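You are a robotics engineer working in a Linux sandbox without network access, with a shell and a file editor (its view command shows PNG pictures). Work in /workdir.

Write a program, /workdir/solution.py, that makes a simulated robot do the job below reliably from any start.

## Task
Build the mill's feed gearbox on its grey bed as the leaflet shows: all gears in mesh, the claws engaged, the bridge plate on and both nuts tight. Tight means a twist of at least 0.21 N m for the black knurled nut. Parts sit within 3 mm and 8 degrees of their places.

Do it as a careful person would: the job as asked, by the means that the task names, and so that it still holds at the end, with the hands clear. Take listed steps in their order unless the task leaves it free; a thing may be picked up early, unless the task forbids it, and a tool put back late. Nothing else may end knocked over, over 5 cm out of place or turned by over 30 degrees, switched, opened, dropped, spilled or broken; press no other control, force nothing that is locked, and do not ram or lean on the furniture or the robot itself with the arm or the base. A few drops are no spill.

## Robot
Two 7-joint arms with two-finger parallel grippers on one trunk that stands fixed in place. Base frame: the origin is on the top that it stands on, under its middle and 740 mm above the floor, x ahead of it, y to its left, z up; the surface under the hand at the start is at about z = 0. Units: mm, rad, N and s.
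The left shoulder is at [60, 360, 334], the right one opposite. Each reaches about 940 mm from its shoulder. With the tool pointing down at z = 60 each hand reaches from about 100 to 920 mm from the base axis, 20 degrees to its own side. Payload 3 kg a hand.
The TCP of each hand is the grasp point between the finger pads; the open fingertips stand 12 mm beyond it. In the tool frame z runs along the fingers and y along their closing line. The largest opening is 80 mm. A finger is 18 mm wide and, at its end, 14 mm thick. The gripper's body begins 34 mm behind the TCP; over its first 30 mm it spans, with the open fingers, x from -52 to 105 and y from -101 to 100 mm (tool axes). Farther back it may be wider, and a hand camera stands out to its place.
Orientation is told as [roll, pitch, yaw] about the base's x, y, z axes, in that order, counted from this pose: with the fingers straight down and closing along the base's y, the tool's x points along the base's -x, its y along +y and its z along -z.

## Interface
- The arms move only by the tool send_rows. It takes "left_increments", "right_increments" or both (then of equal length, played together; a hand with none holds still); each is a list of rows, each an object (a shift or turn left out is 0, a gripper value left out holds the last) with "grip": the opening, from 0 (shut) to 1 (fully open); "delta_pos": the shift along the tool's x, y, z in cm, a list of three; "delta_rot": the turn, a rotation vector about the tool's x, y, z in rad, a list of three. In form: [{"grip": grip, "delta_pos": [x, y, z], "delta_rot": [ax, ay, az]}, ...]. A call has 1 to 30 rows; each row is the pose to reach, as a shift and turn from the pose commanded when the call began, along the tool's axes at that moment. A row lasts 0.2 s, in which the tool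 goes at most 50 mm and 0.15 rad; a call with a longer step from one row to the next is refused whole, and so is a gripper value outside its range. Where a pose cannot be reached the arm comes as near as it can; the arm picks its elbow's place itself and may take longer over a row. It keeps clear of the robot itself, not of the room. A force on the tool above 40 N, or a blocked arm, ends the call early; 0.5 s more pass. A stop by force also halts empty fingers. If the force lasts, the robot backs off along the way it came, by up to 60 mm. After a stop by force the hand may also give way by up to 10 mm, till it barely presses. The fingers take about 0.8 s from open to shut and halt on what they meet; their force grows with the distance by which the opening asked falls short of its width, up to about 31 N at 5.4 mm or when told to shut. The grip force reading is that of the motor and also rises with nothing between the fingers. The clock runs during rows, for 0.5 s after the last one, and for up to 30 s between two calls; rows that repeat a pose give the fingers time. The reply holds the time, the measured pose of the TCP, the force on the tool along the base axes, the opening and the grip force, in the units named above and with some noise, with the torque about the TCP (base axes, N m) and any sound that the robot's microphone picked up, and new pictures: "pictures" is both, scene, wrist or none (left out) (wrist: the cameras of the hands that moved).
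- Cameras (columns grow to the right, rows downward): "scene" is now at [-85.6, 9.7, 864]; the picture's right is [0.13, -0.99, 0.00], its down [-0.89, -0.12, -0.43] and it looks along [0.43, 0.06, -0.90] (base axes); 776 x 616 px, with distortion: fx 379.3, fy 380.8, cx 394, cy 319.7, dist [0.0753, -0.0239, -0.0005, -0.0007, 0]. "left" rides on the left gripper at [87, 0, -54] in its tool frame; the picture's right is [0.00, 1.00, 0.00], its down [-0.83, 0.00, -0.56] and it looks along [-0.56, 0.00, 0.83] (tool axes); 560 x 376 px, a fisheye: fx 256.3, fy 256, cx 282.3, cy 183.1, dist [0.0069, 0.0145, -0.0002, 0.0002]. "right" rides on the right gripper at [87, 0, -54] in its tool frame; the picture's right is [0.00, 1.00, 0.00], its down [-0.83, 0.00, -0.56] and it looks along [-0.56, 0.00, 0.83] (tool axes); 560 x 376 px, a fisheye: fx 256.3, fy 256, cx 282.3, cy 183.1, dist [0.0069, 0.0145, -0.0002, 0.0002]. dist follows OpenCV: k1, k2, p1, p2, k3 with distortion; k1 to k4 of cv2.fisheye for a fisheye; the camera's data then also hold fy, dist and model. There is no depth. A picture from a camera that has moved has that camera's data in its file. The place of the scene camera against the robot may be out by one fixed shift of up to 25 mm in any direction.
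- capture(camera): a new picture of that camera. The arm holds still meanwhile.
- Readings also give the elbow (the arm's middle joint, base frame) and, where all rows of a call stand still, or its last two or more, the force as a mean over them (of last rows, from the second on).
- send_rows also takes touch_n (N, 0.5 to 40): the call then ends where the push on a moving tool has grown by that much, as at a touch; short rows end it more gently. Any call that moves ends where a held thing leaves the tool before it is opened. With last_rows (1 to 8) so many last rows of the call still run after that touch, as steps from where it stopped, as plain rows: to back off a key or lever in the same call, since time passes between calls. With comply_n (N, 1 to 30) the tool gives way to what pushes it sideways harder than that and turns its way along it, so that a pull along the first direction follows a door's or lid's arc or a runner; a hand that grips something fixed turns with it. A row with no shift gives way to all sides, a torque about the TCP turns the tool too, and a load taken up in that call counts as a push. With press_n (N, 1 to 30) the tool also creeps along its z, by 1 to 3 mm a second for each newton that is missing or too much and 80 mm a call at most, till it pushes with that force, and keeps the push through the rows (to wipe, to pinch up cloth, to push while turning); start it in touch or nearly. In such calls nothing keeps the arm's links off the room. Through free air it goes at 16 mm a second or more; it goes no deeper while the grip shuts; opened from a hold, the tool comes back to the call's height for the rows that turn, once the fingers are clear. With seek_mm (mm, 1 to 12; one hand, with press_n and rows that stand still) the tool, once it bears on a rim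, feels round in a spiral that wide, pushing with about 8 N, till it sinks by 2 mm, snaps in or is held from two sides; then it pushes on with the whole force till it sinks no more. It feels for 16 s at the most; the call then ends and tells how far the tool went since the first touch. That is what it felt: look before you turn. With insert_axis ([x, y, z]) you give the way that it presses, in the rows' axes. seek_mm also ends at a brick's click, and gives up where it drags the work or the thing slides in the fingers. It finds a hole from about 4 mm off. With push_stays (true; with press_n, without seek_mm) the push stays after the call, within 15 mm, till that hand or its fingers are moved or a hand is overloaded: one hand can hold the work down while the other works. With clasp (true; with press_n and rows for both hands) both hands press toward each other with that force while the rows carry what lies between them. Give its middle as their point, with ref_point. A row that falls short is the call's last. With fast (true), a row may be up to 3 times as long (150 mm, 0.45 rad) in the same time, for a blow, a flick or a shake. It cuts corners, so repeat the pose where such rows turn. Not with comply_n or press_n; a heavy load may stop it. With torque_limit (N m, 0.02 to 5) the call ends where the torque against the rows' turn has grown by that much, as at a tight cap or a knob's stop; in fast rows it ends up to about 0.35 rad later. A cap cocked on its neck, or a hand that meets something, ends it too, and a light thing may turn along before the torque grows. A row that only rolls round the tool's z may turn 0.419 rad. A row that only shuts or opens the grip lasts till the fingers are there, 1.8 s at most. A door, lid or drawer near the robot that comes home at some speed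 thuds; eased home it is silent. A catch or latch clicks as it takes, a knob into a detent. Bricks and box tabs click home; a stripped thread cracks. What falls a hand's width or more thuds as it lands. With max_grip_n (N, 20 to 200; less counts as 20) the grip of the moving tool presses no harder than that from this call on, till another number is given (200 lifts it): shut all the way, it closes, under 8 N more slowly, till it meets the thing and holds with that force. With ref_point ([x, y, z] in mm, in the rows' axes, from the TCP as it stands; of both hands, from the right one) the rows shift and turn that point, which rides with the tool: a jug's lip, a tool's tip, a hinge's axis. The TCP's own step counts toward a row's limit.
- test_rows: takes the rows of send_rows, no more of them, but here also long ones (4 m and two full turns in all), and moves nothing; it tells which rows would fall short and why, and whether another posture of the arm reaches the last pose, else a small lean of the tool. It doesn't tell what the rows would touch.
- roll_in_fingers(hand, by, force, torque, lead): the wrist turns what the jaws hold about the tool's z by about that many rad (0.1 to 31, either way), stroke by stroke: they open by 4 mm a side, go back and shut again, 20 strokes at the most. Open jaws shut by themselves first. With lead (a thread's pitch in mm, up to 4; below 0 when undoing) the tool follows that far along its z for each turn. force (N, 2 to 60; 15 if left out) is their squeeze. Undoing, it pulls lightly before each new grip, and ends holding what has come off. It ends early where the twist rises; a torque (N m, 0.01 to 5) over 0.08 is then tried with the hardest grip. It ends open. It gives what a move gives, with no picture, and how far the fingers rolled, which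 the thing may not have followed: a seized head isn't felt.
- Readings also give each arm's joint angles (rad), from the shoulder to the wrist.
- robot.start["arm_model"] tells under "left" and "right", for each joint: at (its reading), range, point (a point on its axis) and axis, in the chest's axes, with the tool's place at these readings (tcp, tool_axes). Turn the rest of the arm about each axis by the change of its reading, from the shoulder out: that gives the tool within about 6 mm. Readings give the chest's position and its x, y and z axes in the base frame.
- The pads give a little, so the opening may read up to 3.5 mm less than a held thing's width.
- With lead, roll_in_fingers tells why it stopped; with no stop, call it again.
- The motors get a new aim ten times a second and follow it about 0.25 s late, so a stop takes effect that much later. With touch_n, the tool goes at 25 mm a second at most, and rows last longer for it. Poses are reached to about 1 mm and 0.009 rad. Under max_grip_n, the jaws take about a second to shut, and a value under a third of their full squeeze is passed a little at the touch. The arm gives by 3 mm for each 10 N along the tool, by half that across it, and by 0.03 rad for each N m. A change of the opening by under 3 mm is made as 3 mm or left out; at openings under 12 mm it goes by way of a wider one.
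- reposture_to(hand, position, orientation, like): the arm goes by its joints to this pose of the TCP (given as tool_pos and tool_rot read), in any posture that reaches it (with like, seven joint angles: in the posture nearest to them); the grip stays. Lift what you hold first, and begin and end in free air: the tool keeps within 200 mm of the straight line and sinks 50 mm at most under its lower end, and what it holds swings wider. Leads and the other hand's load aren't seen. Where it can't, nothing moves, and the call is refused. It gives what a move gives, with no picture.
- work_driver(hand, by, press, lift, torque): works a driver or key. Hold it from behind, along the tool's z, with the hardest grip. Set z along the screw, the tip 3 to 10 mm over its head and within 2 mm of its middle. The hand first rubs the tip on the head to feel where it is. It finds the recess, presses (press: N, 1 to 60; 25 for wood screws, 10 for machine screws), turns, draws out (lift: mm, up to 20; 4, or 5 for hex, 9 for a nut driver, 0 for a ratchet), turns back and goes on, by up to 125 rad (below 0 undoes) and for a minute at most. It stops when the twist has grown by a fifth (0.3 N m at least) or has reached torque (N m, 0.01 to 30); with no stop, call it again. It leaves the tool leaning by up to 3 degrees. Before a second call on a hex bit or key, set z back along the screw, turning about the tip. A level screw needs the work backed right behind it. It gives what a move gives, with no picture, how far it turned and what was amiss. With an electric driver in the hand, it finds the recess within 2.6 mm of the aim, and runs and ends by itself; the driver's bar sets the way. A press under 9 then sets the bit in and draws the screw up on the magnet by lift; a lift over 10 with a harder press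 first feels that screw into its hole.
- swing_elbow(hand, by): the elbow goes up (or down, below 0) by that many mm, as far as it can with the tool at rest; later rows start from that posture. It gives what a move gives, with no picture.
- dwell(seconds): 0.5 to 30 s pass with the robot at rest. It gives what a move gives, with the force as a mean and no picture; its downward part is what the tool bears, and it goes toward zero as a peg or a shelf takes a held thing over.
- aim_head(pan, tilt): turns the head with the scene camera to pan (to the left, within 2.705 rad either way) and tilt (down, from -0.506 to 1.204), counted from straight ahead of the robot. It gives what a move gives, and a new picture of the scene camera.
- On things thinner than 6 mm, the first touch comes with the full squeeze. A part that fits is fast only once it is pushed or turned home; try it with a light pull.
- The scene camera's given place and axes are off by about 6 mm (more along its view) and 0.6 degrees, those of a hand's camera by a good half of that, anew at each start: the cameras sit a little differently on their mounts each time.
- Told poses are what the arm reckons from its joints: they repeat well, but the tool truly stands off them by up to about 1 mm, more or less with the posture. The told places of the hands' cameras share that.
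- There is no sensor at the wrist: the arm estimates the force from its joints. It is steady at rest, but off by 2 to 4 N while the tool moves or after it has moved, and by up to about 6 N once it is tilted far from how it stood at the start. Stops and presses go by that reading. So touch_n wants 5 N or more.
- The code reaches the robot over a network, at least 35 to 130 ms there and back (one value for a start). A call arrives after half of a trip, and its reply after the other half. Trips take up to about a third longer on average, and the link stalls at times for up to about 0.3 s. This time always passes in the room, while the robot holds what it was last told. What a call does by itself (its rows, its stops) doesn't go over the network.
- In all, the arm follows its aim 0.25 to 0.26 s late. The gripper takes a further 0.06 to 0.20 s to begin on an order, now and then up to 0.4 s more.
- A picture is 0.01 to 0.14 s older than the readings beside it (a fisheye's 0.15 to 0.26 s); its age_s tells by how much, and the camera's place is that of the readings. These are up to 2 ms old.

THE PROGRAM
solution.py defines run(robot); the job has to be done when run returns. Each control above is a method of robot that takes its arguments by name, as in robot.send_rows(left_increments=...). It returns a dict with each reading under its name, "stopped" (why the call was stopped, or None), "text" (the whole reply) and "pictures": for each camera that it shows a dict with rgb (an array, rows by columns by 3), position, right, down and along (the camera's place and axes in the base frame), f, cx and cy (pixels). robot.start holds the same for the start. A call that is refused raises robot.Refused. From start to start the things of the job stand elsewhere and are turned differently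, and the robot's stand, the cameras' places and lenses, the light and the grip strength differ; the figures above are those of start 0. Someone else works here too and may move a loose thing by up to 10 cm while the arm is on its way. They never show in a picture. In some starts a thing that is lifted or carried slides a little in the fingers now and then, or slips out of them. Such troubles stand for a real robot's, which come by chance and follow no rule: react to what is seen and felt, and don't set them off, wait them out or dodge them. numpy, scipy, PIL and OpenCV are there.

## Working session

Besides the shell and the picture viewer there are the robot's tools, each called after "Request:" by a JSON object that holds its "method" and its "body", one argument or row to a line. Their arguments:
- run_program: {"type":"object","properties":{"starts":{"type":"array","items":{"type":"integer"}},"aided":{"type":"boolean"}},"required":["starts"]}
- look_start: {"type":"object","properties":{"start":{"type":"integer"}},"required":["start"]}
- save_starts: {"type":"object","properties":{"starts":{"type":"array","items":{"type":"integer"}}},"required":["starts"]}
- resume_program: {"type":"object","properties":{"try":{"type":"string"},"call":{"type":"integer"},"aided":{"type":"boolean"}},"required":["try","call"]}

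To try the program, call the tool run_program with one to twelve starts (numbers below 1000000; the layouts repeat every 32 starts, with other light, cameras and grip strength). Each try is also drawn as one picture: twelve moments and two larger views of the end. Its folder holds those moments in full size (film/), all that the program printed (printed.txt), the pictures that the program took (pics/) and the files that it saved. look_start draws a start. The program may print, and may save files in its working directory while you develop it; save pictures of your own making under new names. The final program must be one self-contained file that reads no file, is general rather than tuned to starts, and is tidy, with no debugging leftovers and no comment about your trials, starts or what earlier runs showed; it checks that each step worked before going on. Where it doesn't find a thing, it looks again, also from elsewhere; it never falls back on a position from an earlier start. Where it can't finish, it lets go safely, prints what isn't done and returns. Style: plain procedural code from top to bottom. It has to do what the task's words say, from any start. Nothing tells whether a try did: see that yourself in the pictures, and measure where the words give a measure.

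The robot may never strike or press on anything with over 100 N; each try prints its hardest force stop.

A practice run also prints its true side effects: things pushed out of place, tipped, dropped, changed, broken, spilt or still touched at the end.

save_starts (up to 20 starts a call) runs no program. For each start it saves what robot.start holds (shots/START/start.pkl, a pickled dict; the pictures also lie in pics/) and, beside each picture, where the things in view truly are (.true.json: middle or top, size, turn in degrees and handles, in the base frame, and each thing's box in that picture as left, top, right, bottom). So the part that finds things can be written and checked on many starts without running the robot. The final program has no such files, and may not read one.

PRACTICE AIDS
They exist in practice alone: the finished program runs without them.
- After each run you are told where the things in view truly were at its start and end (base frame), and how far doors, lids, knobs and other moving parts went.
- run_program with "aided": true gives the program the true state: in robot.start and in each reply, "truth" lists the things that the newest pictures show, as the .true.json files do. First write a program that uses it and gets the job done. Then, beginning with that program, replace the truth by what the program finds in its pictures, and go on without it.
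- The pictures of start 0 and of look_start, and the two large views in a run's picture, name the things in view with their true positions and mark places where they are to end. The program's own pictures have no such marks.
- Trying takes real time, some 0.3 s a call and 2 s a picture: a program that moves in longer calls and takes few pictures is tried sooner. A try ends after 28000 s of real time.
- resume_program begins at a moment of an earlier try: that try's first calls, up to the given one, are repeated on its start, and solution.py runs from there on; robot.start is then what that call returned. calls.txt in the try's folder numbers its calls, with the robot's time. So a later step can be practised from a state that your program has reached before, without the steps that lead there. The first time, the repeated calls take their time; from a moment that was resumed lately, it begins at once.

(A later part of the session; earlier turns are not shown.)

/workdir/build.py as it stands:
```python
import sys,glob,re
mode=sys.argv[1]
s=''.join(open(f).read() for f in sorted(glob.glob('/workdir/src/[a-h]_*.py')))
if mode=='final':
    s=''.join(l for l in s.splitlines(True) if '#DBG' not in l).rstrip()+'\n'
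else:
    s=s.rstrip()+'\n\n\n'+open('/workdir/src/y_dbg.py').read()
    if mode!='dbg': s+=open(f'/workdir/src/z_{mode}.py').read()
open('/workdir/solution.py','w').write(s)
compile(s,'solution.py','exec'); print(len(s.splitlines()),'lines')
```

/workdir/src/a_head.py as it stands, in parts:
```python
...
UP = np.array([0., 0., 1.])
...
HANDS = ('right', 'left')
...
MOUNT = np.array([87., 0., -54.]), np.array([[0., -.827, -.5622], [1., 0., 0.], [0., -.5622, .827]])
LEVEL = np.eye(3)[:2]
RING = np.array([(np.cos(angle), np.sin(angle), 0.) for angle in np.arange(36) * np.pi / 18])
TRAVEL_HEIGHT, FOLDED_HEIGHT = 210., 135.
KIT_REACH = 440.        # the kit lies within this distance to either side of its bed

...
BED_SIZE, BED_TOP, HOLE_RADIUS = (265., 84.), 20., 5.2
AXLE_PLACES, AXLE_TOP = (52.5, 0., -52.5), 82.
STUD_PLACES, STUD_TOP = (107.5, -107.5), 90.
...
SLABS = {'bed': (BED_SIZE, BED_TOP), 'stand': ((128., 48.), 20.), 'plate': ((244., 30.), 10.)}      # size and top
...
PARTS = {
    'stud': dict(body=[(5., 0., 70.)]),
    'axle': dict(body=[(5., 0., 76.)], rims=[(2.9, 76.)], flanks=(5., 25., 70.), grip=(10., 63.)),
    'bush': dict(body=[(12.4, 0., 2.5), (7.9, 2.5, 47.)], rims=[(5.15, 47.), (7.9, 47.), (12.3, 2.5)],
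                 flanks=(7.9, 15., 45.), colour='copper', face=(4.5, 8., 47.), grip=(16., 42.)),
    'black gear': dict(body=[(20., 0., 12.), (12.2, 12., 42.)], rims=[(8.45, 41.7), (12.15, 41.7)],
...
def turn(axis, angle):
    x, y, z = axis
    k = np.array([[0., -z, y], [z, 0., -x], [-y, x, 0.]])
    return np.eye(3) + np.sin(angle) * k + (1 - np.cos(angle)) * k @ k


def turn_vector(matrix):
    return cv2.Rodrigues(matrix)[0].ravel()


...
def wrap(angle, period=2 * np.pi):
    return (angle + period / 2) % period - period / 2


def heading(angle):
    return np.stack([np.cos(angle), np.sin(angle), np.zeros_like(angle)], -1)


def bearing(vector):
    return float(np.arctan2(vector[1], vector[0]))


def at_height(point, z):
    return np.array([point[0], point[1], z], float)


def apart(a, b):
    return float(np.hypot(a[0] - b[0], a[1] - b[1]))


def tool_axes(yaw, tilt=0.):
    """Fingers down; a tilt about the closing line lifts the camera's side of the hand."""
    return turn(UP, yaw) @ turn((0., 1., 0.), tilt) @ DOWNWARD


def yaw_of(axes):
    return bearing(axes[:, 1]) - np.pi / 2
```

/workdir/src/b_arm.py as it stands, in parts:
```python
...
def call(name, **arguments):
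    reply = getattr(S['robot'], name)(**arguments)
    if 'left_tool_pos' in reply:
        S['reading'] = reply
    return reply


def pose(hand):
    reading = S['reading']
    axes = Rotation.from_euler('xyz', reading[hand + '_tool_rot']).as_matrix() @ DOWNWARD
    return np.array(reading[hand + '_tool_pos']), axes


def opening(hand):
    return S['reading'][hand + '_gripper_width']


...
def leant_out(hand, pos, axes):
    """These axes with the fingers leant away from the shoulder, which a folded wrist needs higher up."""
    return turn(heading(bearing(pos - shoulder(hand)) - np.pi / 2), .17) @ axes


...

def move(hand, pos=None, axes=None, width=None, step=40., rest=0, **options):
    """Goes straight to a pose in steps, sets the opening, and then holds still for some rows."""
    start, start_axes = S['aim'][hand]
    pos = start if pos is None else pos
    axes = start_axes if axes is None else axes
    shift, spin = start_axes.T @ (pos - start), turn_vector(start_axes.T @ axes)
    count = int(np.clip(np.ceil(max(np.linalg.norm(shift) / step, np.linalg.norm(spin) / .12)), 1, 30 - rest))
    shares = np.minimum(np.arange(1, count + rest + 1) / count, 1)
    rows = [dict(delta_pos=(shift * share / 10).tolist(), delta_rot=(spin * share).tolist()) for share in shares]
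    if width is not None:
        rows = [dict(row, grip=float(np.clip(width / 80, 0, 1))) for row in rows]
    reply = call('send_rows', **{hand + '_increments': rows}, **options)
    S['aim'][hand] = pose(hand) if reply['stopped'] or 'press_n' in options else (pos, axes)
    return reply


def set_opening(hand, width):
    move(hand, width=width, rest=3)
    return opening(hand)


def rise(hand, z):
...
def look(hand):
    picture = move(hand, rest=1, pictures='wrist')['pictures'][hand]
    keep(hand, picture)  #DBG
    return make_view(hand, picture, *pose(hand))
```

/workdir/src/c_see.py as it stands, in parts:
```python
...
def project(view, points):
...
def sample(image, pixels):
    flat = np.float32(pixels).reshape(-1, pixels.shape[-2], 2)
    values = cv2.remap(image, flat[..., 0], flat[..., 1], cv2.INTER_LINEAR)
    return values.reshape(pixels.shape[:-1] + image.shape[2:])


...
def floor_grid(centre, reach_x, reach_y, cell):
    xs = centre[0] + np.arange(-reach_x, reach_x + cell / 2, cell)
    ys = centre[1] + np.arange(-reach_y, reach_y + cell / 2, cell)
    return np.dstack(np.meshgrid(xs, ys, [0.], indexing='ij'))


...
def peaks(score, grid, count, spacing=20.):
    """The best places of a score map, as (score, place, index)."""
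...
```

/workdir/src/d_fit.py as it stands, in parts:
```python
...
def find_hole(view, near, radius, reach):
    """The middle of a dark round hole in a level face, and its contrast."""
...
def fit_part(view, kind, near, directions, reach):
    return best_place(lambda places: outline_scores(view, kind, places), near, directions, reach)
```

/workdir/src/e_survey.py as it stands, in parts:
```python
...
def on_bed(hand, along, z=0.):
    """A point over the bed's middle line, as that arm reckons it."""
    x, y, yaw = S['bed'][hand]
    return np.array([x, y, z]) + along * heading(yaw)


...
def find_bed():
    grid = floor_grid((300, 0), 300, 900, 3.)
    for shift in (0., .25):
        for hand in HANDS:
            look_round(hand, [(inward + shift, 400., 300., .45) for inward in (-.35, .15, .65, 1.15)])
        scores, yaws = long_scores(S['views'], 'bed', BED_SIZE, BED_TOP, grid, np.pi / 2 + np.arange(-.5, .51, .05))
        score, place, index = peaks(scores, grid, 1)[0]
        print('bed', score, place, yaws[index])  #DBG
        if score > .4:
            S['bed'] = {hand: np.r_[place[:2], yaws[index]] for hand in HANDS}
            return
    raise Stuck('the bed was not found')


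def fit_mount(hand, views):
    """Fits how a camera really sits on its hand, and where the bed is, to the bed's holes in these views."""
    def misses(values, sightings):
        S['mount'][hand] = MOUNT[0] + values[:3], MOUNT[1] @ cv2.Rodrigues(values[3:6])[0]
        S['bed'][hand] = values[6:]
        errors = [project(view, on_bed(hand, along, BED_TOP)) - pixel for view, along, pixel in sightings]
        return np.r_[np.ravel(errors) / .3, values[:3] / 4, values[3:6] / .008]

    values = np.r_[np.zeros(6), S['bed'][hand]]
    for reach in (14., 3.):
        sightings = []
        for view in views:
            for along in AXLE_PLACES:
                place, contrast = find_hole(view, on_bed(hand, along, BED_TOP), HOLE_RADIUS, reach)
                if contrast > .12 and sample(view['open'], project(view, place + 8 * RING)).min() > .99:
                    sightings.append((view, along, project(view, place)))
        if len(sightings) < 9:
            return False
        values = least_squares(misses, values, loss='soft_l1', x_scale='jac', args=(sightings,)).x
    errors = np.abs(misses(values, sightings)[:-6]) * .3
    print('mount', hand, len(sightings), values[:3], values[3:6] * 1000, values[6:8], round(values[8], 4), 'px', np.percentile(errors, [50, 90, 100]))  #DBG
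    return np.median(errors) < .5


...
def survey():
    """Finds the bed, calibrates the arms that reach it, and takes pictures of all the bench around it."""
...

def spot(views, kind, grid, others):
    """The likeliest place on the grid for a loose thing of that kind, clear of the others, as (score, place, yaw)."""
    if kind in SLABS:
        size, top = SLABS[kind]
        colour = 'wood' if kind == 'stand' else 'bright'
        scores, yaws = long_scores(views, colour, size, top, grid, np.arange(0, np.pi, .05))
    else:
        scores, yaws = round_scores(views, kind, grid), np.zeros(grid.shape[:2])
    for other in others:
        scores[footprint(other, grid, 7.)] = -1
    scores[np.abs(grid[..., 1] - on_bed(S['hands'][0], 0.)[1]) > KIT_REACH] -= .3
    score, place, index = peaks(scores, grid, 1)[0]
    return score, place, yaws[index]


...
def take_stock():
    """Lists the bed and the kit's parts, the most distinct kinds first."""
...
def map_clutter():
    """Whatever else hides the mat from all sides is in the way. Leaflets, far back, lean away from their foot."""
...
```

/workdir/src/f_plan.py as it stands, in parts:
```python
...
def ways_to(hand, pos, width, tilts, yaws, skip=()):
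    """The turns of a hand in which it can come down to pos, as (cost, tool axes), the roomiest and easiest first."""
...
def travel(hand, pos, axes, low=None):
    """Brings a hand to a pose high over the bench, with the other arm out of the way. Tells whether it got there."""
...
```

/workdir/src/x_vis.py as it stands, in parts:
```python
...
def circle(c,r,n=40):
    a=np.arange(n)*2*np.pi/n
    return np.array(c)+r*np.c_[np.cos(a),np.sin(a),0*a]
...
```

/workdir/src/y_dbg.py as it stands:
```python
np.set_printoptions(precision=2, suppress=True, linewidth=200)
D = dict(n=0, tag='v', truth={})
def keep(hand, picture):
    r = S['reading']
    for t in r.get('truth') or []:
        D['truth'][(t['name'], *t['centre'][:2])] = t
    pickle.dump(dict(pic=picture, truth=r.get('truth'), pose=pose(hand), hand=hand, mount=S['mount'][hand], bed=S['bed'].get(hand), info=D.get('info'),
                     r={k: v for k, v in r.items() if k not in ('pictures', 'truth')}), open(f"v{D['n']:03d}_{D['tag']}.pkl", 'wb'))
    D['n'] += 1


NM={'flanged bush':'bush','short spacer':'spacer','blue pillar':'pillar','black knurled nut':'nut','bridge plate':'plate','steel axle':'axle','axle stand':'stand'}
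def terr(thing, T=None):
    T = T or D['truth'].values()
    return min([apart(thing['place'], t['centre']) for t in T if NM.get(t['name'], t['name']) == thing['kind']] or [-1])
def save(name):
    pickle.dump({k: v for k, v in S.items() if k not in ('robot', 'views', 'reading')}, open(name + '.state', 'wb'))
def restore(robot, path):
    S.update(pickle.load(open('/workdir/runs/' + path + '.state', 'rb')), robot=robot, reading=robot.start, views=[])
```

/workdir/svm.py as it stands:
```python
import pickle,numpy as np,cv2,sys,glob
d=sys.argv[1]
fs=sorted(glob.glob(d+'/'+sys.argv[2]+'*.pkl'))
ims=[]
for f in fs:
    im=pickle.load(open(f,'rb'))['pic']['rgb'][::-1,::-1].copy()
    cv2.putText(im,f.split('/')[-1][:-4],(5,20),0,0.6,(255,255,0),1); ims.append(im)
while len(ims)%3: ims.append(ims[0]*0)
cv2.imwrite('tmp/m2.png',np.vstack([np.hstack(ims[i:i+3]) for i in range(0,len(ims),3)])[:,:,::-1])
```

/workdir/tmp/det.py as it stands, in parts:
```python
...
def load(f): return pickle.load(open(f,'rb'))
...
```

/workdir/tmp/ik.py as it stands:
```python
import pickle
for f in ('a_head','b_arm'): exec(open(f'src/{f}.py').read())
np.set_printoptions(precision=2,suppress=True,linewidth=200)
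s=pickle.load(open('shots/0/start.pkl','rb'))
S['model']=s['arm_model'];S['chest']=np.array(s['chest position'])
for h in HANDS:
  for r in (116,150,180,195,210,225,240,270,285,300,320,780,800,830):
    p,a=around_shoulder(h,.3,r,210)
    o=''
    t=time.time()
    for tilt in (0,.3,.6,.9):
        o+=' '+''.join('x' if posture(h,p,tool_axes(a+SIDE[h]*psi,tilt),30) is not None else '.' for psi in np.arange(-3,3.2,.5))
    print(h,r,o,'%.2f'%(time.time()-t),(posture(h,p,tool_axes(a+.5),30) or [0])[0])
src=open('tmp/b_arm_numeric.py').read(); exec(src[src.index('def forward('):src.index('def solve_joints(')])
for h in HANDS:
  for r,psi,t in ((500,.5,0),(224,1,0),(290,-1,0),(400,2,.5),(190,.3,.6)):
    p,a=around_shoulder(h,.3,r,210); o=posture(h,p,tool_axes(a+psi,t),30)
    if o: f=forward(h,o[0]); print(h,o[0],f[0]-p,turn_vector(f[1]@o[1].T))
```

```bash
cd /workdir; sed -i 's/np.pi \/ 2), .17) @ axes/np.pi \/ 2), .23) @ axes/' src/b_arm.py; sed -i 's/210., 135./195., 135./' src/a_head.py; sed -i 's/.3,r,210)/.3,r,195)/' tmp/ik.py;  python3 tmp/ik.py | cut -c1-120 | head -10 | tail -8
sed -i 's/for reach in (14., 3.):/for reach in (22., 8., 3.):/' src/e_survey.py
cat > src/g_steps.py <<'EOF'
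# ---------------------------------------------------------------- picking up

def shows(view, point, radius):
    return sample(view['open'], project(view, point + radius * RING)).mean() > .9


def follow_moves(view):
    """Takes note of loose things near the hand that no longer stand where they stood."""
    for thing in S['things']:
        if not thing['loose'] or thing['kind'] == 'axle' or apart(thing['place'], view['pos']) > 260:
            continue
        others = [other for other in S['things'] if other is not thing and other['kind'] != 'axle']
        here = spot([view], thing['kind'], floor_grid(thing['place'], 130, 130, 2.), others, thing['place'])
        if here[0] < .25 and shows(view, thing['place'] + 20 * UP, 15.):
            score, place, yaw = spot([view], thing['kind'], floor_grid(thing['place'], 130, 130, 2.), others)
            print('   gone', thing['kind'], thing['place'], here, '->', score, place)  #DBG
            if score > max(.25, 2 * here[0]):
                shift_thing(thing, place, yaw)


def shift_thing(thing, place, yaw):
    spin = wrap(yaw - thing['yaw'], np.pi)
    for axle in S['things']:
        if thing['kind'] == 'stand' and axle['kind'] == 'axle' and axle['loose']:
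            axle['place'] = place + turn(UP, spin) @ (axle['place'] - thing['place'])
    thing.update(place=place, yaw=thing['yaw'] + spin)


def fit_plate(view, thing):
    """Measures the plate's place and turn by its holes. Returns their contrast."""
    line = heading(thing['yaw'])
    top = thing['place'] + SLABS['plate'][1] * UP
    holes = [find_hole(view, top + along * line, HOLE_RADIUS, 9.) for along in AXLE_PLACES]
    places = np.array([place for place, _ in holes])
    print('   plate holes', places.ravel(), [round(c, 2) for _, c in holes])  #DBG
    if np.abs(np.linalg.norm(np.diff(places, axis=0), axis=1) - AXLE_PLACES[0]).max() > 1.5:
        return 0.
    thing.update(place=places.mean(0) - SLABS['plate'][1] * UP, yaw=bearing(places[0] - places[2]))
    return min(contrast for _, contrast in holes)


def measure(view, thing):
    """Measures a part's place closely. Tells whether it is there."""
    if thing['kind'] == 'plate':
        return fit_plate(view, thing) > .15
    place, score = fit_part(view, thing['kind'], thing['place'], LEVEL, 8.)
    print('   fit', thing['kind'], place, 'moved', place - thing['place'], 'score %.2f' % score, 'truth %.1f' % terr(dict(thing, place=place), S['reading'].get('truth')))  #DBG
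    if score > .2:
        thing['place'] = place
    return score > .2


def grasp_point(thing):
    return thing['place'] + PARTS[thing['kind']]['grip'][1] * UP


def grip_yaws(thing):
    if thing['kind'] == 'plate':
        return [thing['yaw'], thing['yaw'] + np.pi]
    return np.arange(24) * np.pi / 12


def come_over(hand, pos, ways):
    """Brings the hand over pos in the first of these ways that the robot can go down in. Returns its axes or None."""
    for _, axes in ways[:8]:
        if travel(hand, at_height(pos, TRAVEL_HEIGHT), axes, pos[2]) and can_reach(hand, pos, axes):
            return axes
    return None


def pick(thing, hand, ways):
    """Goes to a part, measures it and takes it. Tells whether the hand holds it."""
    kind, planned = thing['kind'], thing['place']
    width, height = PARTS[kind]['grip']
    axes = come_over(hand, grasp_point(thing), ways)
    if axes is None:
        return False
    if opening(hand) < 75:
        set_opening(hand, 80.)
    D['tag'] = 'high_' + kind[:5]  #DBG
    follow_moves(look(hand))
    if apart(thing['place'], planned) > 12:
        return False
    hover = min(thing['place'][2] + top_of(kind) + (85 if kind == 'plate' else 45), FOLDED_HEIGHT)
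    move(hand, at_height(thing['place'], hover), axes)
    D['tag'] = 'low_' + kind[:5]; D['info'] = dict(thing)  #DBG
    if not measure(look(hand), thing):
        return False
    if kind == 'plate':
        axes = turn(UP, wrap(thing['yaw'] - yaw_of(axes), np.pi)) @ axes
    move(hand, at_height(thing['place'], thing['place'][2] + top_of(kind) + 20), axes, width + FINGER_ROOM, rest=3)
    if move(hand, grasp_point(thing), step=6., touch_n=9)['stopped']:
        print('   touched', pose(hand)[0], S['reading']['stopped'])  #DBG
        return False
    before = pose(hand)[0] - grasp_point(thing)  #DBG
    set_opening(hand, 0.)
    pos, axes = pose(hand)
    print('   grip', kind, hand, 'width', opening(hand), S['reading'][hand + '_grasp_force'], before, pos - grasp_point(thing), turn_vector(axes @ S['aim'][hand][1].T) * 1000, S['reading'][hand + '_wrist_force'])  #DBG
    if not width - 5 < opening(hand) < width + 2:
        set_opening(hand, width + FINGER_ROOM)
        return False
    S['held'] = dict(thing=thing, foot=axes.T @ (thing['place'] - pos) * (1, 0, 1), width=opening(hand),
                     tilt=np.arcsin(S['aim'][hand][1][2, 0]))
    return True


def top_of(kind):
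    return PARTS[kind]['body'][-1][2]


# ---------------------------------------------------------------- setting in

def held_foot(hand):
    pos, axes = pose(hand)
    return pos + axes @ S['held']['foot']


def carry(hand, foot, axes=None, **options):
    """Moves the held part's foot to a point."""
    axes = S['aim'][hand][1] if axes is None else axes
    return move(hand, foot - axes @ S['held']['foot'], axes, **options)


def seat_ways(hand, kind, along, seat, tilt=0.):
    width, height = PARTS[kind]['grip']
    yaws = grip_yaws(dict(kind=kind, yaw=S['bed'][hand][2]))
    pos = on_bed(hand, along, max(seat + height, lowest_hand(kind, along)))
    skip = [thing for thing in S['things'] if apart(thing['place'], pos) < 5 and thing['kind'] != 'bed']
    return ways_to(hand, pos, width + 8, [tilt], yaws, skip)


def lowest_hand(kind, along):
    """The TCP's height at which the palm would be just over the axle or stud."""
    return 0. if kind == 'axle' else (STUD_TOP if along in STUD_PLACES else AXLE_TOP) - 32.5


def begin(robot):
    S.clear()
    S.update(robot=robot, reading=robot.start, model=robot.start['arm_model'], chest=np.array(robot.start['chest position']),
             mount={hand: MOUNT for hand in HANDS}, mat={}, bed={}, views=[], things=[], working=None,
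             hands=[], clutter=np.zeros((0, 3)), held=None)
    S['aim'] = {hand: pose(hand) for hand in HANDS}


EOF
python3 - <<'EOF'
p='/workdir/src/e_survey.py'
s=open(p).read()
s=s.replace("def spot(views, kind, grid, others):","def spot(views, kind, grid, others, near=None):")
s=s.replace("    score, place, index = peaks(scores, grid, 1)[0]\n    return score, place, yaws[index]","    if near is not None:\n        scores[np.linalg.norm(grid - near, axis=2) > 9] = -1\n    score, place, index = peaks(scores, grid, 1)[0]\n    return score, place, yaws[index]")
open(p,'w').write(s)
p='/workdir/src/b_arm.py'
s=open(p).read()
s=s.replace("def move(",'''def can_reach(hand, pos, axes):
    start, start_axes = S['aim'][hand]
    row = dict(delta_pos=(start_axes.T @ (pos - start) / 10).tolist(), delta_rot=turn_vector(start_axes.T @ axes).tolist())
    reply = call('test_rows', **{hand + '_increments': [row]})
    print('   test_rows', {k: v for k, v in reply.items()})  #DBG
    return True


def move(''')
open(p,'w').write(s)
p='/workdir/src/a_head.py'
s=open(p).read()
s=s.replace("KIT_REACH =","FINGER_ROOM = 14.       # how much wider than a part the fingers come down\nKIT_REACH =")
s=s.replace("\nS = {}","""
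# The leaflet's steps as (part, place on the bed, height of the part's foot when it is home).
STEPS = ([('axle', along, 6.) for along in AXLE_PLACES] + [('bush', along, 20.) for along in AXLE_PLACES] +
         [('black gear', 52.5, 22.5), ('steel gear', 0., 22.5), ('spacer', -52.5, 22.5), ('brass gear', 0., 40.5),
          ('cream gear', -52.5, 45.)] + [('pillar', along, 20.) for along in STUD_PLACES] + [('plate', 0., 67.5)] +
         [('nut', along, 77.5) for along in STUD_PLACES])

S = {}""")
open(p,'w').write(s)
EOF
cat > src/z_t1.py <<'EOF'
def run(robot):
    begin(robot)
    survey(); take_stock(); map_clutter(); save('survey')
    for n,(kind,along,seat) in enumerate(STEPS[:6]):
        for attempt in range(3):
            plans=[]
            for thing in S['things']:
                if thing['kind']==kind and thing['loose']:
                    for hand in S['hands']:
                        a=ways_to(hand,grasp_point(thing),PARTS[kind]['grip'][0]+FINGER_ROOM,[0.],grip_yaws(thing),[thing])
                        b=seat_ways(hand,kind,along,seat)
                        if a and b: plans.append((a[0][0]+b[0][0],thing,hand,a,b))
            cost,thing,hand,a,b=min(plans,key=lambda p:p[0])
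            print(kind,along,hand,thing['place'],'cost %.1f %.1f'%(a[0][0],b[0][0]),'t',S['reading']['t'])
            if pick(thing,hand,a): break
        rise(hand,TRAVEL_HEIGHT)
        D['tag']='held_'+kind[:5]; look(hand)
        axes=come_over(hand,on_bed(hand,along,seat+PARTS[kind]['grip'][1]),b)
        entry=20 if kind=='axle' else 82
        goal=on_bed(hand,along,entry+5)
        carry(hand,goal,axes,rest=2); print('   over',held_foot(hand)-goal)
        D['tag']='over_'+kind[:5]; look(hand)
        for z in (entry-12,seat-3):
            r=carry(hand,at_height(goal,z),step=1. if z>seat else 2.5,touch_n=8)
            print('   down',held_foot(hand)-at_height(goal,0),r['stopped'],r[hand+'_wrist_force'],r[hand+'_torque'])
            if r['stopped']: break
        r=move(hand,rest=3); print('   rest',held_foot(hand)-at_height(goal,0),r[hand+'_wrist_force'])
        set_opening(hand,PARTS[kind]['grip'][0]+10)
        rise(hand,130); set_opening(hand,80)
        D['tag']='set_'+kind[:5]; look(hand)
        thing.update(place=on_bed(hand,along,seat),loose=False)
        print('   truth',[ (t['centre'],t.get('tilt')) for t in S['reading']['truth'] if apart(t['centre'],goal)<10])
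        save(f'step{n}')
EOF
python3 build.py t1
```

```text
right 180  ............. ............. .....xxx..... ....xxxxx.... 0.09 0
right 195  xxxxxxxxxxxxx ..x.......x.. ..x.xxxxx.x.. ....xxxxx.... 0.09 [ 0.77 -0.55 -0.26  2.95  2.77 -0.53 -3.1 ]
right 210  xxxxxxxxxxxxx ..x.......x.. ..x.xxxxx.x.. ...xxxxxxx... 0.08 [ 0.7  -0.48 -0.24  2.9   2.83 -0.5  -3.2 ]
right 225  xxxxxxxxxxxxx .xx..xxx..xx. ..x.xxxxx.x.. ..xxxxxxxxx.. 0.08 [ 0.73 -0.43 -0.28  2.86  2.82 -0.49 -3.2 ]
right 240  xxxxxxxxxxxxx .xx.xxxxx.xx. ..x.xxxxx.x.. ..xxxxxxxxx.. 0.08 [ 0.77 -0.38 -0.32  2.82  2.81 -0.48 -3.2 ]
right 270  xxxxxxxxxxxxx xxx.xxxxx.xxx .xxxxxxxxxxx. .xxxxxxxxxxx. 0.08 [ 0.89 -0.3  -0.45  2.73  2.79 -0.48 -3.2 ]
right 285  xxxxxxxxxxxxx xxxxxxxxxxxxx .xxxxxxxxxxx. .xxxxxxxxxxx. 0.07 [-0.57 -1.03  1.08  2.97  1.    1.12 -1.2 ]
right 300  xxxxxxxxxxxxx xxxxxxxxxxxxx .xxxxxxxxxxx. .xxxxxxxxxxx. 0.06 [-0.38 -0.73  0.84  2.96  0.71  0.85 -1.  ]
890 lines
```

Request:
{"method": "run_program", "body": {
  "starts": [32],
  "aided": true
}}

```text
start 32: the program crashed; ended at 269 s after 212 calls; force stops 0; side effects: none; picture: runs/012_start32/film.png
truly, at the start (base frame, mm): steel axle middle [319.0, 351.0, 44.0], turned -88.0 degrees; flanged bush middle [502.0, 222.0, 24.0], turned -8.0 degrees; steel axle middle [321.0, 311.0, 44.0], turned -88.0 degrees; flanged bush middle [173.0, 123.0, 24.0], turned -66.0 degrees; steel axle middle [322.0, 271.0, 44.0], turned -88.0 degrees; flanged bush middle [94.0, 195.0, 24.0], turned 75.0 degrees; black gear middle [432.0, -227.0, 21.0], turned -122.0 degrees; steel gear middle [469.0, 13.0, 12.0], turned -164.0 degrees; brass gear middle [215.0, -275.0, 12.0], turned 147.0 degrees; short spacer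 middle [241.0, -96.0, 12.0], turned 103.0 degrees; cream gear middle [357.0, -55.0, 9.0], turned 50.0 degrees; blue pillar middle [417.0, 114.0, 24.0], turned -20.0 degrees; blue pillar middle [375.0, 176.0, 24.0], turned -37.0 degrees; bridge plate middle [503.0, -209.0, 5.0], turned 91.0 degrees; black knurled nut middle [372.0, -221.0, 9.0], turned 86.0 degrees; black knurled nut middle [339.0, -324.0, 9.0], turned -27.0 degrees
truly, at the end (base frame, mm): steel axle middle [319.0, 350.0, 44.0], turned -88.0 degrees; flanged bush middle [267.0, 110.0, 44.0], turned -98.0 degrees; steel axle middle [321.0, 310.0, 44.0], turned -88.0 degrees; flanged bush middle [267.0, 58.0, 44.0], turned 10.0 degrees; steel axle middle [267.0, 110.0, 43.0], turned -89.0 degrees; flanged bush middle [94.0, 195.0, 24.0], turned 75.0 degrees; black gear middle [432.0, -227.0, 21.0], turned -122.0 degrees; steel gear middle [469.0, 13.0, 12.0], turned -164.0 degrees; brass gear middle [215.0, -275.0, 12.0], turned 147.0 degrees; short spacer middle [241.0, -96.0, 12.0], turned 103.0 degrees; cream gear middle [357.0, -55.0, 9.0], turned 50.0 degrees; blue pillar middle [417.0, 114.0, 24.0], turned -20.0 degrees; blue pillar middle [375.0, 176.0, 24.0], turned -37.0 degrees; bridge plate middle [503.0, -209.0, 5.0], turned 91.0 degrees; black knurled nut middle [372.0, -221.0, 9.0], turned 86.0 degrees; black knurled nut middle [339.0, -324.0, 9.0], turned -27.0 degrees
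e', 'centre': [267.0, 110.0, 43.0], 'size': [10.0, 10.0, 76.0], 'yaw': -89.0, 'tilt': 0, 'foot_top_z': [5.0, 81.0]}, {'name': 'flanged bush', 'centre': [94.0, 195.0, 24.0], 'size': [25.0, 25.0, 47.0], 'yaw': 75.0, 'tilt': 0, 'foot_top_z': [0.0, 47.0]}, {'name': 'black gear', 'centre': [432.0, -227.0, 21.0], 'size': [40.0, 39.0, 42.0], 'yaw': -122.0, 'tilt': 0, 'foot_top_z': [0.0, 42.0]}, {'name': 'steel gear', 'centre': [469.0, 13.0, 12.0], 'size': [74.0, 74.0, 23.0], 'yaw': -164.0, 'tilt': 0, 'foot_top_z': [0.0, 23.0]}, {'name': 'brass gear', 'centre': [215.0, -275.0, 12.0], 'size': [44.0, 44.0, 24.0], 'yaw': 147.0, 'tilt': 0, 'foot_top_z': [0.0, 24.0]}, {'name': 'short spacer', 'centre': [241.0, -96.0, 12.0], 'size': [25.0, 25.0, 23.0], 'yaw': 103.0, 'tilt': 0, 'foot_top_z': [0.0, 23.0]}, {'name': 'cream gear', 'centre': [357.0, -55.0, 9.0], 'size': [69.0, 70.0, 18.0], 'yaw': 50.0, 'tilt': 0, 'foot_top_z': [0.0, 19.0]}, {'name': 'blue pillar', 'centre': [417.0, 114.0, 24.0], 'size': [21.0, 21.0, 48.0], 'yaw': -20.0, 'tilt': 0, 'foot_top_z': [0.0, 48.0]}, {'name': 'blue pillar', 'centre': [375.0, 176.0, 24.0], 'size': [21.0, 21.0, 48.0], 'yaw': -37.0, 'tilt': 0, 'foot_top_z': [0.0, 48.0]}, {'name': 'bridge plate', 'centre': [503.0, -209.0, 5.0], 'size': [244.0, 30.0, 10.0], 'yaw': 91.0, 'tilt': 0, 'foot_top_z': [0.0, 10.0]}, {'name': 'black knurled nut', 'centre': [372.0, -221.0, 9.0], 'size': [30.0, 30.0, 17.0], 'yaw': 86.0, 'tilt': 0, 'foot_top_z': [0.0, 17.0]}, {'name': 'black knurled nut', 'centre': [339.0, -324.0, 9.0], 'size': [30.0, 30.0, 17.0], 'yaw': -27.0, 'tilt': 0, 'foot_top_z': [0.0, 17.0]}], 'pictures': {}}
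   over [0.25 0.04 0.  ]
   down [-0.05 -0.45 69.9 ] None [-1.3, -2.1, -0.2] [0.12, -0.07, 0.35]
   down [ 0.55  0.84 20.  ] stopped in row 22 (right hand): the force on the tool changed by as much as was asked; the commanded pose now lies on the row's line, as far along as the tool got [-1.7, -2.0, 2.7] [0.23, -0.13, 0.16]
   rest [ 0.35 -0.25 20.  ] [-1.6, -1.7, 2.4]
   truth [([267.0, 58.0, 44.0], 0)]
Traceback (most recent call last):
  File "solution.py", line 870, in run
    cost,thing,hand,a,b=min(plans,key=lambda p:p[0])
                        ~~~^^^^^^^^^^^^^^^^^^^^^^^^^
ValueError: min() iterable argument is empty
```

```bash
cd /workdir; sed -e "s/, 'truth': .*//" -e "s/the force on the tool changed.*tool got/TOUCH/" runs/012_start32/printed.txt | cut -c1-330 | head -75; ls runs/012_start32 | tr '\n' ' '
```

```text
bed 0.6895678639411926 [264.  57.   0.] 1.5707963267948966
mount left 22 [ 4.68  2.75 -2.85] [-0.05  3.95 -0.91] [267.16  57.4 ] 1.5701 px [0.11 0.34 0.62]
mount right 24 [-3.39 -2.66  0.63] [-0.17 -1.38  4.18] [267.15  57.58] 1.5705 px [0.14 0.29 0.51]
axle 52.5 right [321.17 269.42   6.  ] cost 0.2 0.2 t 112.2
   test_rows {'stopped': None, 'text': 'every row is in reach', 'every row is in reach': ''
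   fit axle [322.37 270.72   6.  ] moved [1.2 1.3 0. ] score 0.91 truth 0.5
   grip axle right width 9.2 39.7 [-0.17 -0.12 -0.3 ] [-0.17 -0.12 -0.2 ] [-2.   -2.    0.21] [0.6, -1.7, 2.4]
   test_rows {'stopped': None, 'text': 'every row is in reach', 'every row is in reach': ''
   over [-0.07 -0.21 -0.3 ]
   down [-0.04 -0.11  8.3 ] None [-0.1, -1.8, 2.1] [0.28, 0.07, 0.29]
   down [-0.06 -0.21  5.2 ] stopped in row 2 (right hand): TOUCH [-0.4, -2.4, 2.6] [0.28, -0.02, 0.19]
   rest [ 0.06 -0.21  5.2 ] [-0.4, -2.2, 2.5]
   truth [([267.0, 110.0, 43.0], 0)]
axle 0.0 right [320.  309.4   6. ] cost 0.8 0.1 t 148.8
   refused right [320.  309.4 195. ] it found no way there; nothing moved
   refused right [320.  309.4 195. ] it found no way there; nothing moved
   refused right [320.  309.4 195. ] it found no way there; nothing moved
   refused right [320.  309.4 195. ] it found no way there; nothing moved
   refused right [320.  309.4 195. ] it found no way there; nothing moved
   refused right [320.  309.4 195. ] it found no way there; nothing moved
   refused right [320.  309.4 195. ] it found no way there; nothing moved
   refused right [320.  309.4 195. ] it found no way there; nothing moved
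axle 0.0 right [320.  309.4   6. ] cost 0.8 0.1 t 150.1
   refused right [320.  309.4 195. ] it found no way there; nothing moved
   refused right [320.  309.4 195. ] it found no way there; nothing moved
   refused right [320.  309.4 195. ] it found no way there; nothing moved
   refused right [320.  309.4 195. ] it found no way there; nothing moved
   refused right [320.  309.4 195. ] it found no way there; nothing moved
   refused right [320.  309.4 195. ] it found no way there; nothing moved
   refused right [320.  309.4 195. ] it found no way there; nothing moved
   refused right [320.  309.4 195. ] it found no way there; nothing moved
axle 0.0 right [320.  309.4   6. ] cost 0.8 0.1 t 150.1
   refused right [320.  309.4 195. ] it found no way there; nothing moved
   refused right [320.  309.4 195. ] it found no way there; nothing moved
   refused right [320.  309.4 195. ] it found no way there; nothing moved
   refused right [320.  309.4 195. ] it found no way there; nothing moved
   refused right [320.  309.4 195. ] it found no way there; nothing moved
   refused right [320.  309.4 195. ] it found no way there; nothing moved
   refused right [320.  309.4 195. ] it found no way there; nothing moved
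   refused right [320.  309.4 195. ] it found no way there; nothing moved
   test_rows {'stopped': None, 'text': 'every row is in reach', 'every row is in reach': ''
   over [-0.35 -0.23  0.1 ]
   down [0.14 0.17 7.8 ] None [0.9, 1.4, 1.7] [-0.07, 0.19, 0.28]
   down [-0.18  0.    2.9 ] None [1.8, 0.1, 1.6] [0.01, 0.3, 0.17]
   rest [ 0.05 -0.03  3.  ] [1.9, 0.1, 1.5]
   truth []
axle -52.5 right [318.83 349.38   6.  ] cost 1.3 0.2 t 168.7
   refused right [318.83 349.38 195.  ] it found no way there; nothing moved
   refused right [318.83 349.38 195.  ] it found no way there; nothing moved
   refused right [318.83 349.38 195.  ] it found no way there; nothing moved
   refused right [318.83 349.38 195.  ] it found no way there; nothing moved
   refused right [318.83 349.38 195.  ] it found no way there; nothing moved
   refused right [318.83 349.38 195.  ] it found no way there; nothing moved
   refused right [318.83 349.38 195.  ] it found no way there; nothing moved
   refused right [318.83 349.38 195.  ] it found no way there; nothing moved
axle -52.5 right [318.83 349.38   6.  ] cost 1.3 0.2 t 169.8
   refused right [318.83 349.38 195.  ] it found no way there; nothing moved
   refused right [318.83 349.38 195.  ] it found no way there; nothing moved
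   refused right [318.83 349.38 195.  ] it found no way there; nothing moved
   refused right [318.83 349.38 195.  ] it found no way there; nothing moved
   refused right [318.83 349.38 195.  ] it found no way there; nothing moved
   refused right [318.83 349.38 195.  ] it found no way there; nothing moved
   refused right [318.83 349.38 195.  ] it found no way there; nothing moved
   refused right [318.83 349.38 195.  ] it found no way there; nothing moved
axle -52.5 right [318.83 349.38   6.  ] cost 1.3 0.2 t 169.8
   refused right [318.83 349.38 195.  ] it found no way there; nothing moved
   refused right [318.83 349.38 195.  ] it found no way there; nothing moved
   refused right [318.83 349.38 195.  ] it found no way there; nothing moved
   refused right [318.83 349.38 195.  ] it found no way there; nothing moved
   refused right [318.83 349.38 195.  ] it found no way there; nothing moved
   refused right [318.83 349.38 195.  ] it found no way there; nothing moved
   refused right [318.83 349.38 195.  ] it found no way there; nothing moved
   refused right [318.83 349.38 195.  ] it found no way there; nothing moved
   test_rows {'stopped': None, 'text': 'every row is in reach', 'every row is in reach': ''
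   over [-0.14 -0.34  0.1 ]
calls.txt film film.png pics printed.txt solution.py step0.state step1.state step2.state step3.state step4.state survey.state v000_v.pkl v001_v.pkl v002_v.pkl v003_v.pkl v004_v.pkl v005_v.pkl v006_v.pkl v007_v.pkl v008_v.pkl v009_v.pkl v010_v.pkl v011_v.pkl v012_v.pkl v013_v.pkl v014_v.pkl v015_v.pkl v016_v.pkl v017_v.pkl v018_v.pkl v019_v.pkl v020_v.pkl v021_v.pkl v022_v.pkl v023_v.pkl v024_v.pkl v025_v.pkl v026_v.pkl v027_v.pkl v028_v.pkl v029_v.pkl v030_high_axle.pkl v031_low_axle.pkl v032_held_axle.pkl v033_over_axle.pkl v034_set_axle.pkl v035_held_axle.pkl v036_over_axle.pkl v037_set_axle.pkl v038_held_axle.pkl v039_over_axle.pkl v040_set_axle.pkl v041_high_bush.pkl v042_low_bush.pkl v043_held_bush.pkl v044_over_bush.pkl v045_set_bush.pkl v046_high_bush.pkl v047_low_bush.pkl v048_held_bush.pkl v049_over_bush.pkl v050_set_bush.pkl 
```

```bash
cd /workdir; sed -n '68,76p' runs/012_start32/calls.txt | cut -c1-150; cat > src/z_t2.py <<'EOF'
def run(robot):
    restore(robot,'012_start32/survey')
    h='right'
    travel(h,np.array([330,200,195.]),tool_axes(1.2))
    def test(p,axes):
        start, start_axes = S['aim'][h]
        row = dict(delta_pos=(start_axes.T @ (np.array(p) - start) / 10).tolist(), delta_rot=turn_vector(start_axes.T @ axes).tolist())
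        r=call('test_rows', **{h + '_increments': [row]}); print(p,r['text'], list(r.keys())[2:])
    for p in ((320,290,195),(320,309,195),(320,309,70),(320,350,70),(400,320,195),(267,365,100),(267,310,100),(200,300,60),(130,200,40),(60,150,40),(40,106,30),(100,100,30)):
        test(p,tool_axes(1.2))
    for p in ((400,310,195),(320,290,195),(320,300,195),(320,309,195),(267,280,195),(267,300,195)):
        print(p,travel(h,np.array(p,float),tool_axes(1.2)))
    print(S['reading']['text'])
EOF
python3 build.py t2
```

```text
68 106.5 s reposture_to
69 108.2 s send_rows
70 110.5 s reposture_to
71 112.2 s send_rows
72 122.3 s reposture_to
73 122.3 s test_rows
74 123.2 s send_rows
75 124.7 s send_rows
76 125.6 s send_rows
870 lines
```

Request:
{"method": "resume_program", "body": {
  "try": "012_start32",
  "call": 71
}}

```text
start 32: the program ran to its end; ended at 119 s after 19 calls; force stops 0; side effects: none; picture: runs/013_start32/film.png
truly, at the start (base frame, mm): steel axle middle [319.0, 351.0, 44.0], turned -88.0 degrees; flanged bush middle [502.0, 222.0, 24.0], turned -8.0 degrees; steel axle middle [321.0, 311.0, 44.0], turned -88.0 degrees; flanged bush middle [173.0, 123.0, 24.0], turned -66.0 degrees; steel axle middle [322.0, 271.0, 44.0], turned -88.0 degrees; flanged bush middle [94.0, 195.0, 24.0], turned 75.0 degrees; black gear middle [432.0, -227.0, 21.0], turned -122.0 degrees; steel gear middle [469.0, 13.0, 12.0], turned -164.0 degrees; brass gear middle [215.0, -275.0, 12.0], turned 147.0 degrees; short spacer middle [241.0, -96.0, 12.0], turned 103.0 degrees; cream gear middle [357.0, -55.0, 9.0], turned 50.0 degrees; blue pillar middle [417.0, 114.0, 24.0], turned -20.0 degrees; blue pillar middle [375.0, 176.0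, 24.0], turned -37.0 degrees; bridge plate middle [503.0, -209.0, 5.0], turned 91.0 degrees; black knurled nut middle [372.0, -221.0, 9.0], turned 86.0 degrees; black knurled nut middle [339.0, -324.0, 9.0], turned -27.0 degrees
truly, at the end (base frame, mm): steel axle middle [319.0, 351.0, 44.0], turned -88.0 degrees; flanged bush middle [502.0, 222.0, 24.0], turned -8.0 degrees; steel axle middle [321.0, 311.0, 44.0], turned -88.0 degrees; flanged bush middle [173.0, 123.0, 24.0], turned -66.0 degrees; steel axle middle [322.0, 271.0, 44.0], turned -88.0 degrees; flanged bush middle [94.0, 195.0, 24.0], turned 75.0 degrees; black gear middle [432.0, -227.0, 21.0], turned -122.0 degrees; steel gear middle [469.0, 13.0, 12.0], turned -164.0 degrees; brass gear middle [215.0, -275.0, 12.0], turned 147.0 degrees; short spacer middle [241.0, -96.0, 12.0], turned 103.0 degrees; cream gear middle [357.0, -55.0, 9.0], turned 50.0 degrees; blue pillar middle [417.0, 114.0, 24.0], turned -20.0 degrees; blue pillar middle [375.0, 176.0, 24.0], turned -37.0 degrees; bridge plate middle [503.0, -209.0, 5.0], turned 91.0 degrees; black knurled nut middle [372.0, -221.0, 9.0], turned 86.0 degrees; axle stand middle [321.0, 311.0, 10.0], turned -88.0 degrees
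', 'pictures']
(320, 309, 195) every row is in reach ['every row is in reach', 'pictures']
(320, 309, 70) every row is in reach ['every row is in reach', 'pictures']
(320, 350, 70) every row is in reach ['every row is in reach', 'pictures']
(400, 320, 195) every row is in reach ['every row is in reach', 'pictures']
(267, 365, 100) right hand would fall short: row 1 (row 1: the arm would meet the other arm; short by 29.0 mm and 0.0 rad; no clear posture reaches the last pose from here; it does with the tool turned by [0.244, 0.105, 0.0] rad about the base axes) ['right hand would fall short', 'pictures']
(267, 310, 100) every row is in reach ['every row is in reach', 'pictures']
(200, 300, 60) right hand would fall short: row 1 (row 1: the arm would meet the robot's body; short by 70.0 mm and 0.0 rad; no clear posture reaches the last pose from here) ['right hand would fall short', 'pictures']
(130, 200, 40) every row is in reach ['every row is in reach', 'pictures']
(60, 150, 40) every row is in reach ['every row is in reach', 'pictures']
(40, 106, 30) right hand would fall short: row 1 (row 1: the arm would meet the robot's body; short by 37.0 mm and 0.0 rad; no clear posture reaches the last pose from here; it does with the tool turned by [-0.244, -0.105, 0.0] rad about the base axes) ['right hand would fall short', 'pictures']
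(100, 100, 30) every row is in reach ['every row is in reach', 'pictures']
(400, 310, 195) True
(320, 290, 195) True
(320, 300, 195) True
   refused right [320. 309. 195.] it found no way there; nothing moved
(320, 309, 195) False
   refused right [267. 280. 195.] it found no way there; nothing moved
(267, 280, 195) False
   refused right [267. 300. 195.] it found no way there; nothing moved
(267, 300, 195) False
t: 119.0
left_tool_pos: [136.6, 803.0, 380.0]
left_tool_rot: [0.005, 0.0, 1.401]
left_wrist_force: [-0.6, 1.0, 1.2]
left_torque: [-0.16, 0.03, 0.08]
left_gripper_width: 80.0
left_grasp_force: 0.0
left_joint angles: [-1.356, -0.33, -0.037, 2.299, -0.017, 1.173, 0.017]
left_elbow: [51.8, 337.0, 660.0]
right_tool_pos: [319.4, 299.8, 195.1]
right_tool_rot: [0.0, 0.002, 1.196]
right_wrist_force: [-0.1, -2.7, 0.2]
right_torque: [0.19, 0.0, 0.15]
right_gripper_width: 80.0
right_grasp_force: 0.1
right_joint angles: [1.187, 0.632, 0.012, 1.508, -0.007, 1.002, 0.003]
right_elbow: [153.9, -125.1, 540.0]
chest position: [-0.1, -0.2, 333.8]
chest axes: [[1.0, 0.0, 0.0], [0.0, 1.0, 0.0], [0.0, 0.0, 1.0]]
head pan, tilt: [0.023, 1.138]
```

```bash
cd /workdir; cat > tmp/hm.py <<'EOF'
import pickle,sys,numpy as np,cv2
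ims=[]
for p in sys.argv[1:]:
    s=pickle.load(open(f'runs/{p}/survey.state','rb'))
    g,h=s['height']
    im=cv2.applyColorMap(np.uint8(np.clip(h/150*255,0,255)),cv2.COLORMAP_JET); im[h==0]=0
    im=cv2.resize(im,None,fx=4,fy=4,interpolation=cv2.INTER_NEAREST)
    for t in s['things']:
        c=(t['place'][:2]-g[0,0,:2])/2+2
        cv2.circle(im,(int(c[1]),int(c[0])),4,(255,255,255),1)
    ims.append(im[::-1,::-1])
if len(ims)%2: ims.append(ims[0]*0)
cv2.imwrite('tmp/m.png',np.vstack([np.hstack(ims[i:i+2]) for i in range(0,len(ims),2)]))
EOF
python3 tmp/hm.py 011_start32 011_start53 011_start44 011_start49; python3 svm.py runs/012_start32 'v0[34][1-5]'
```

```text
(no output)
```

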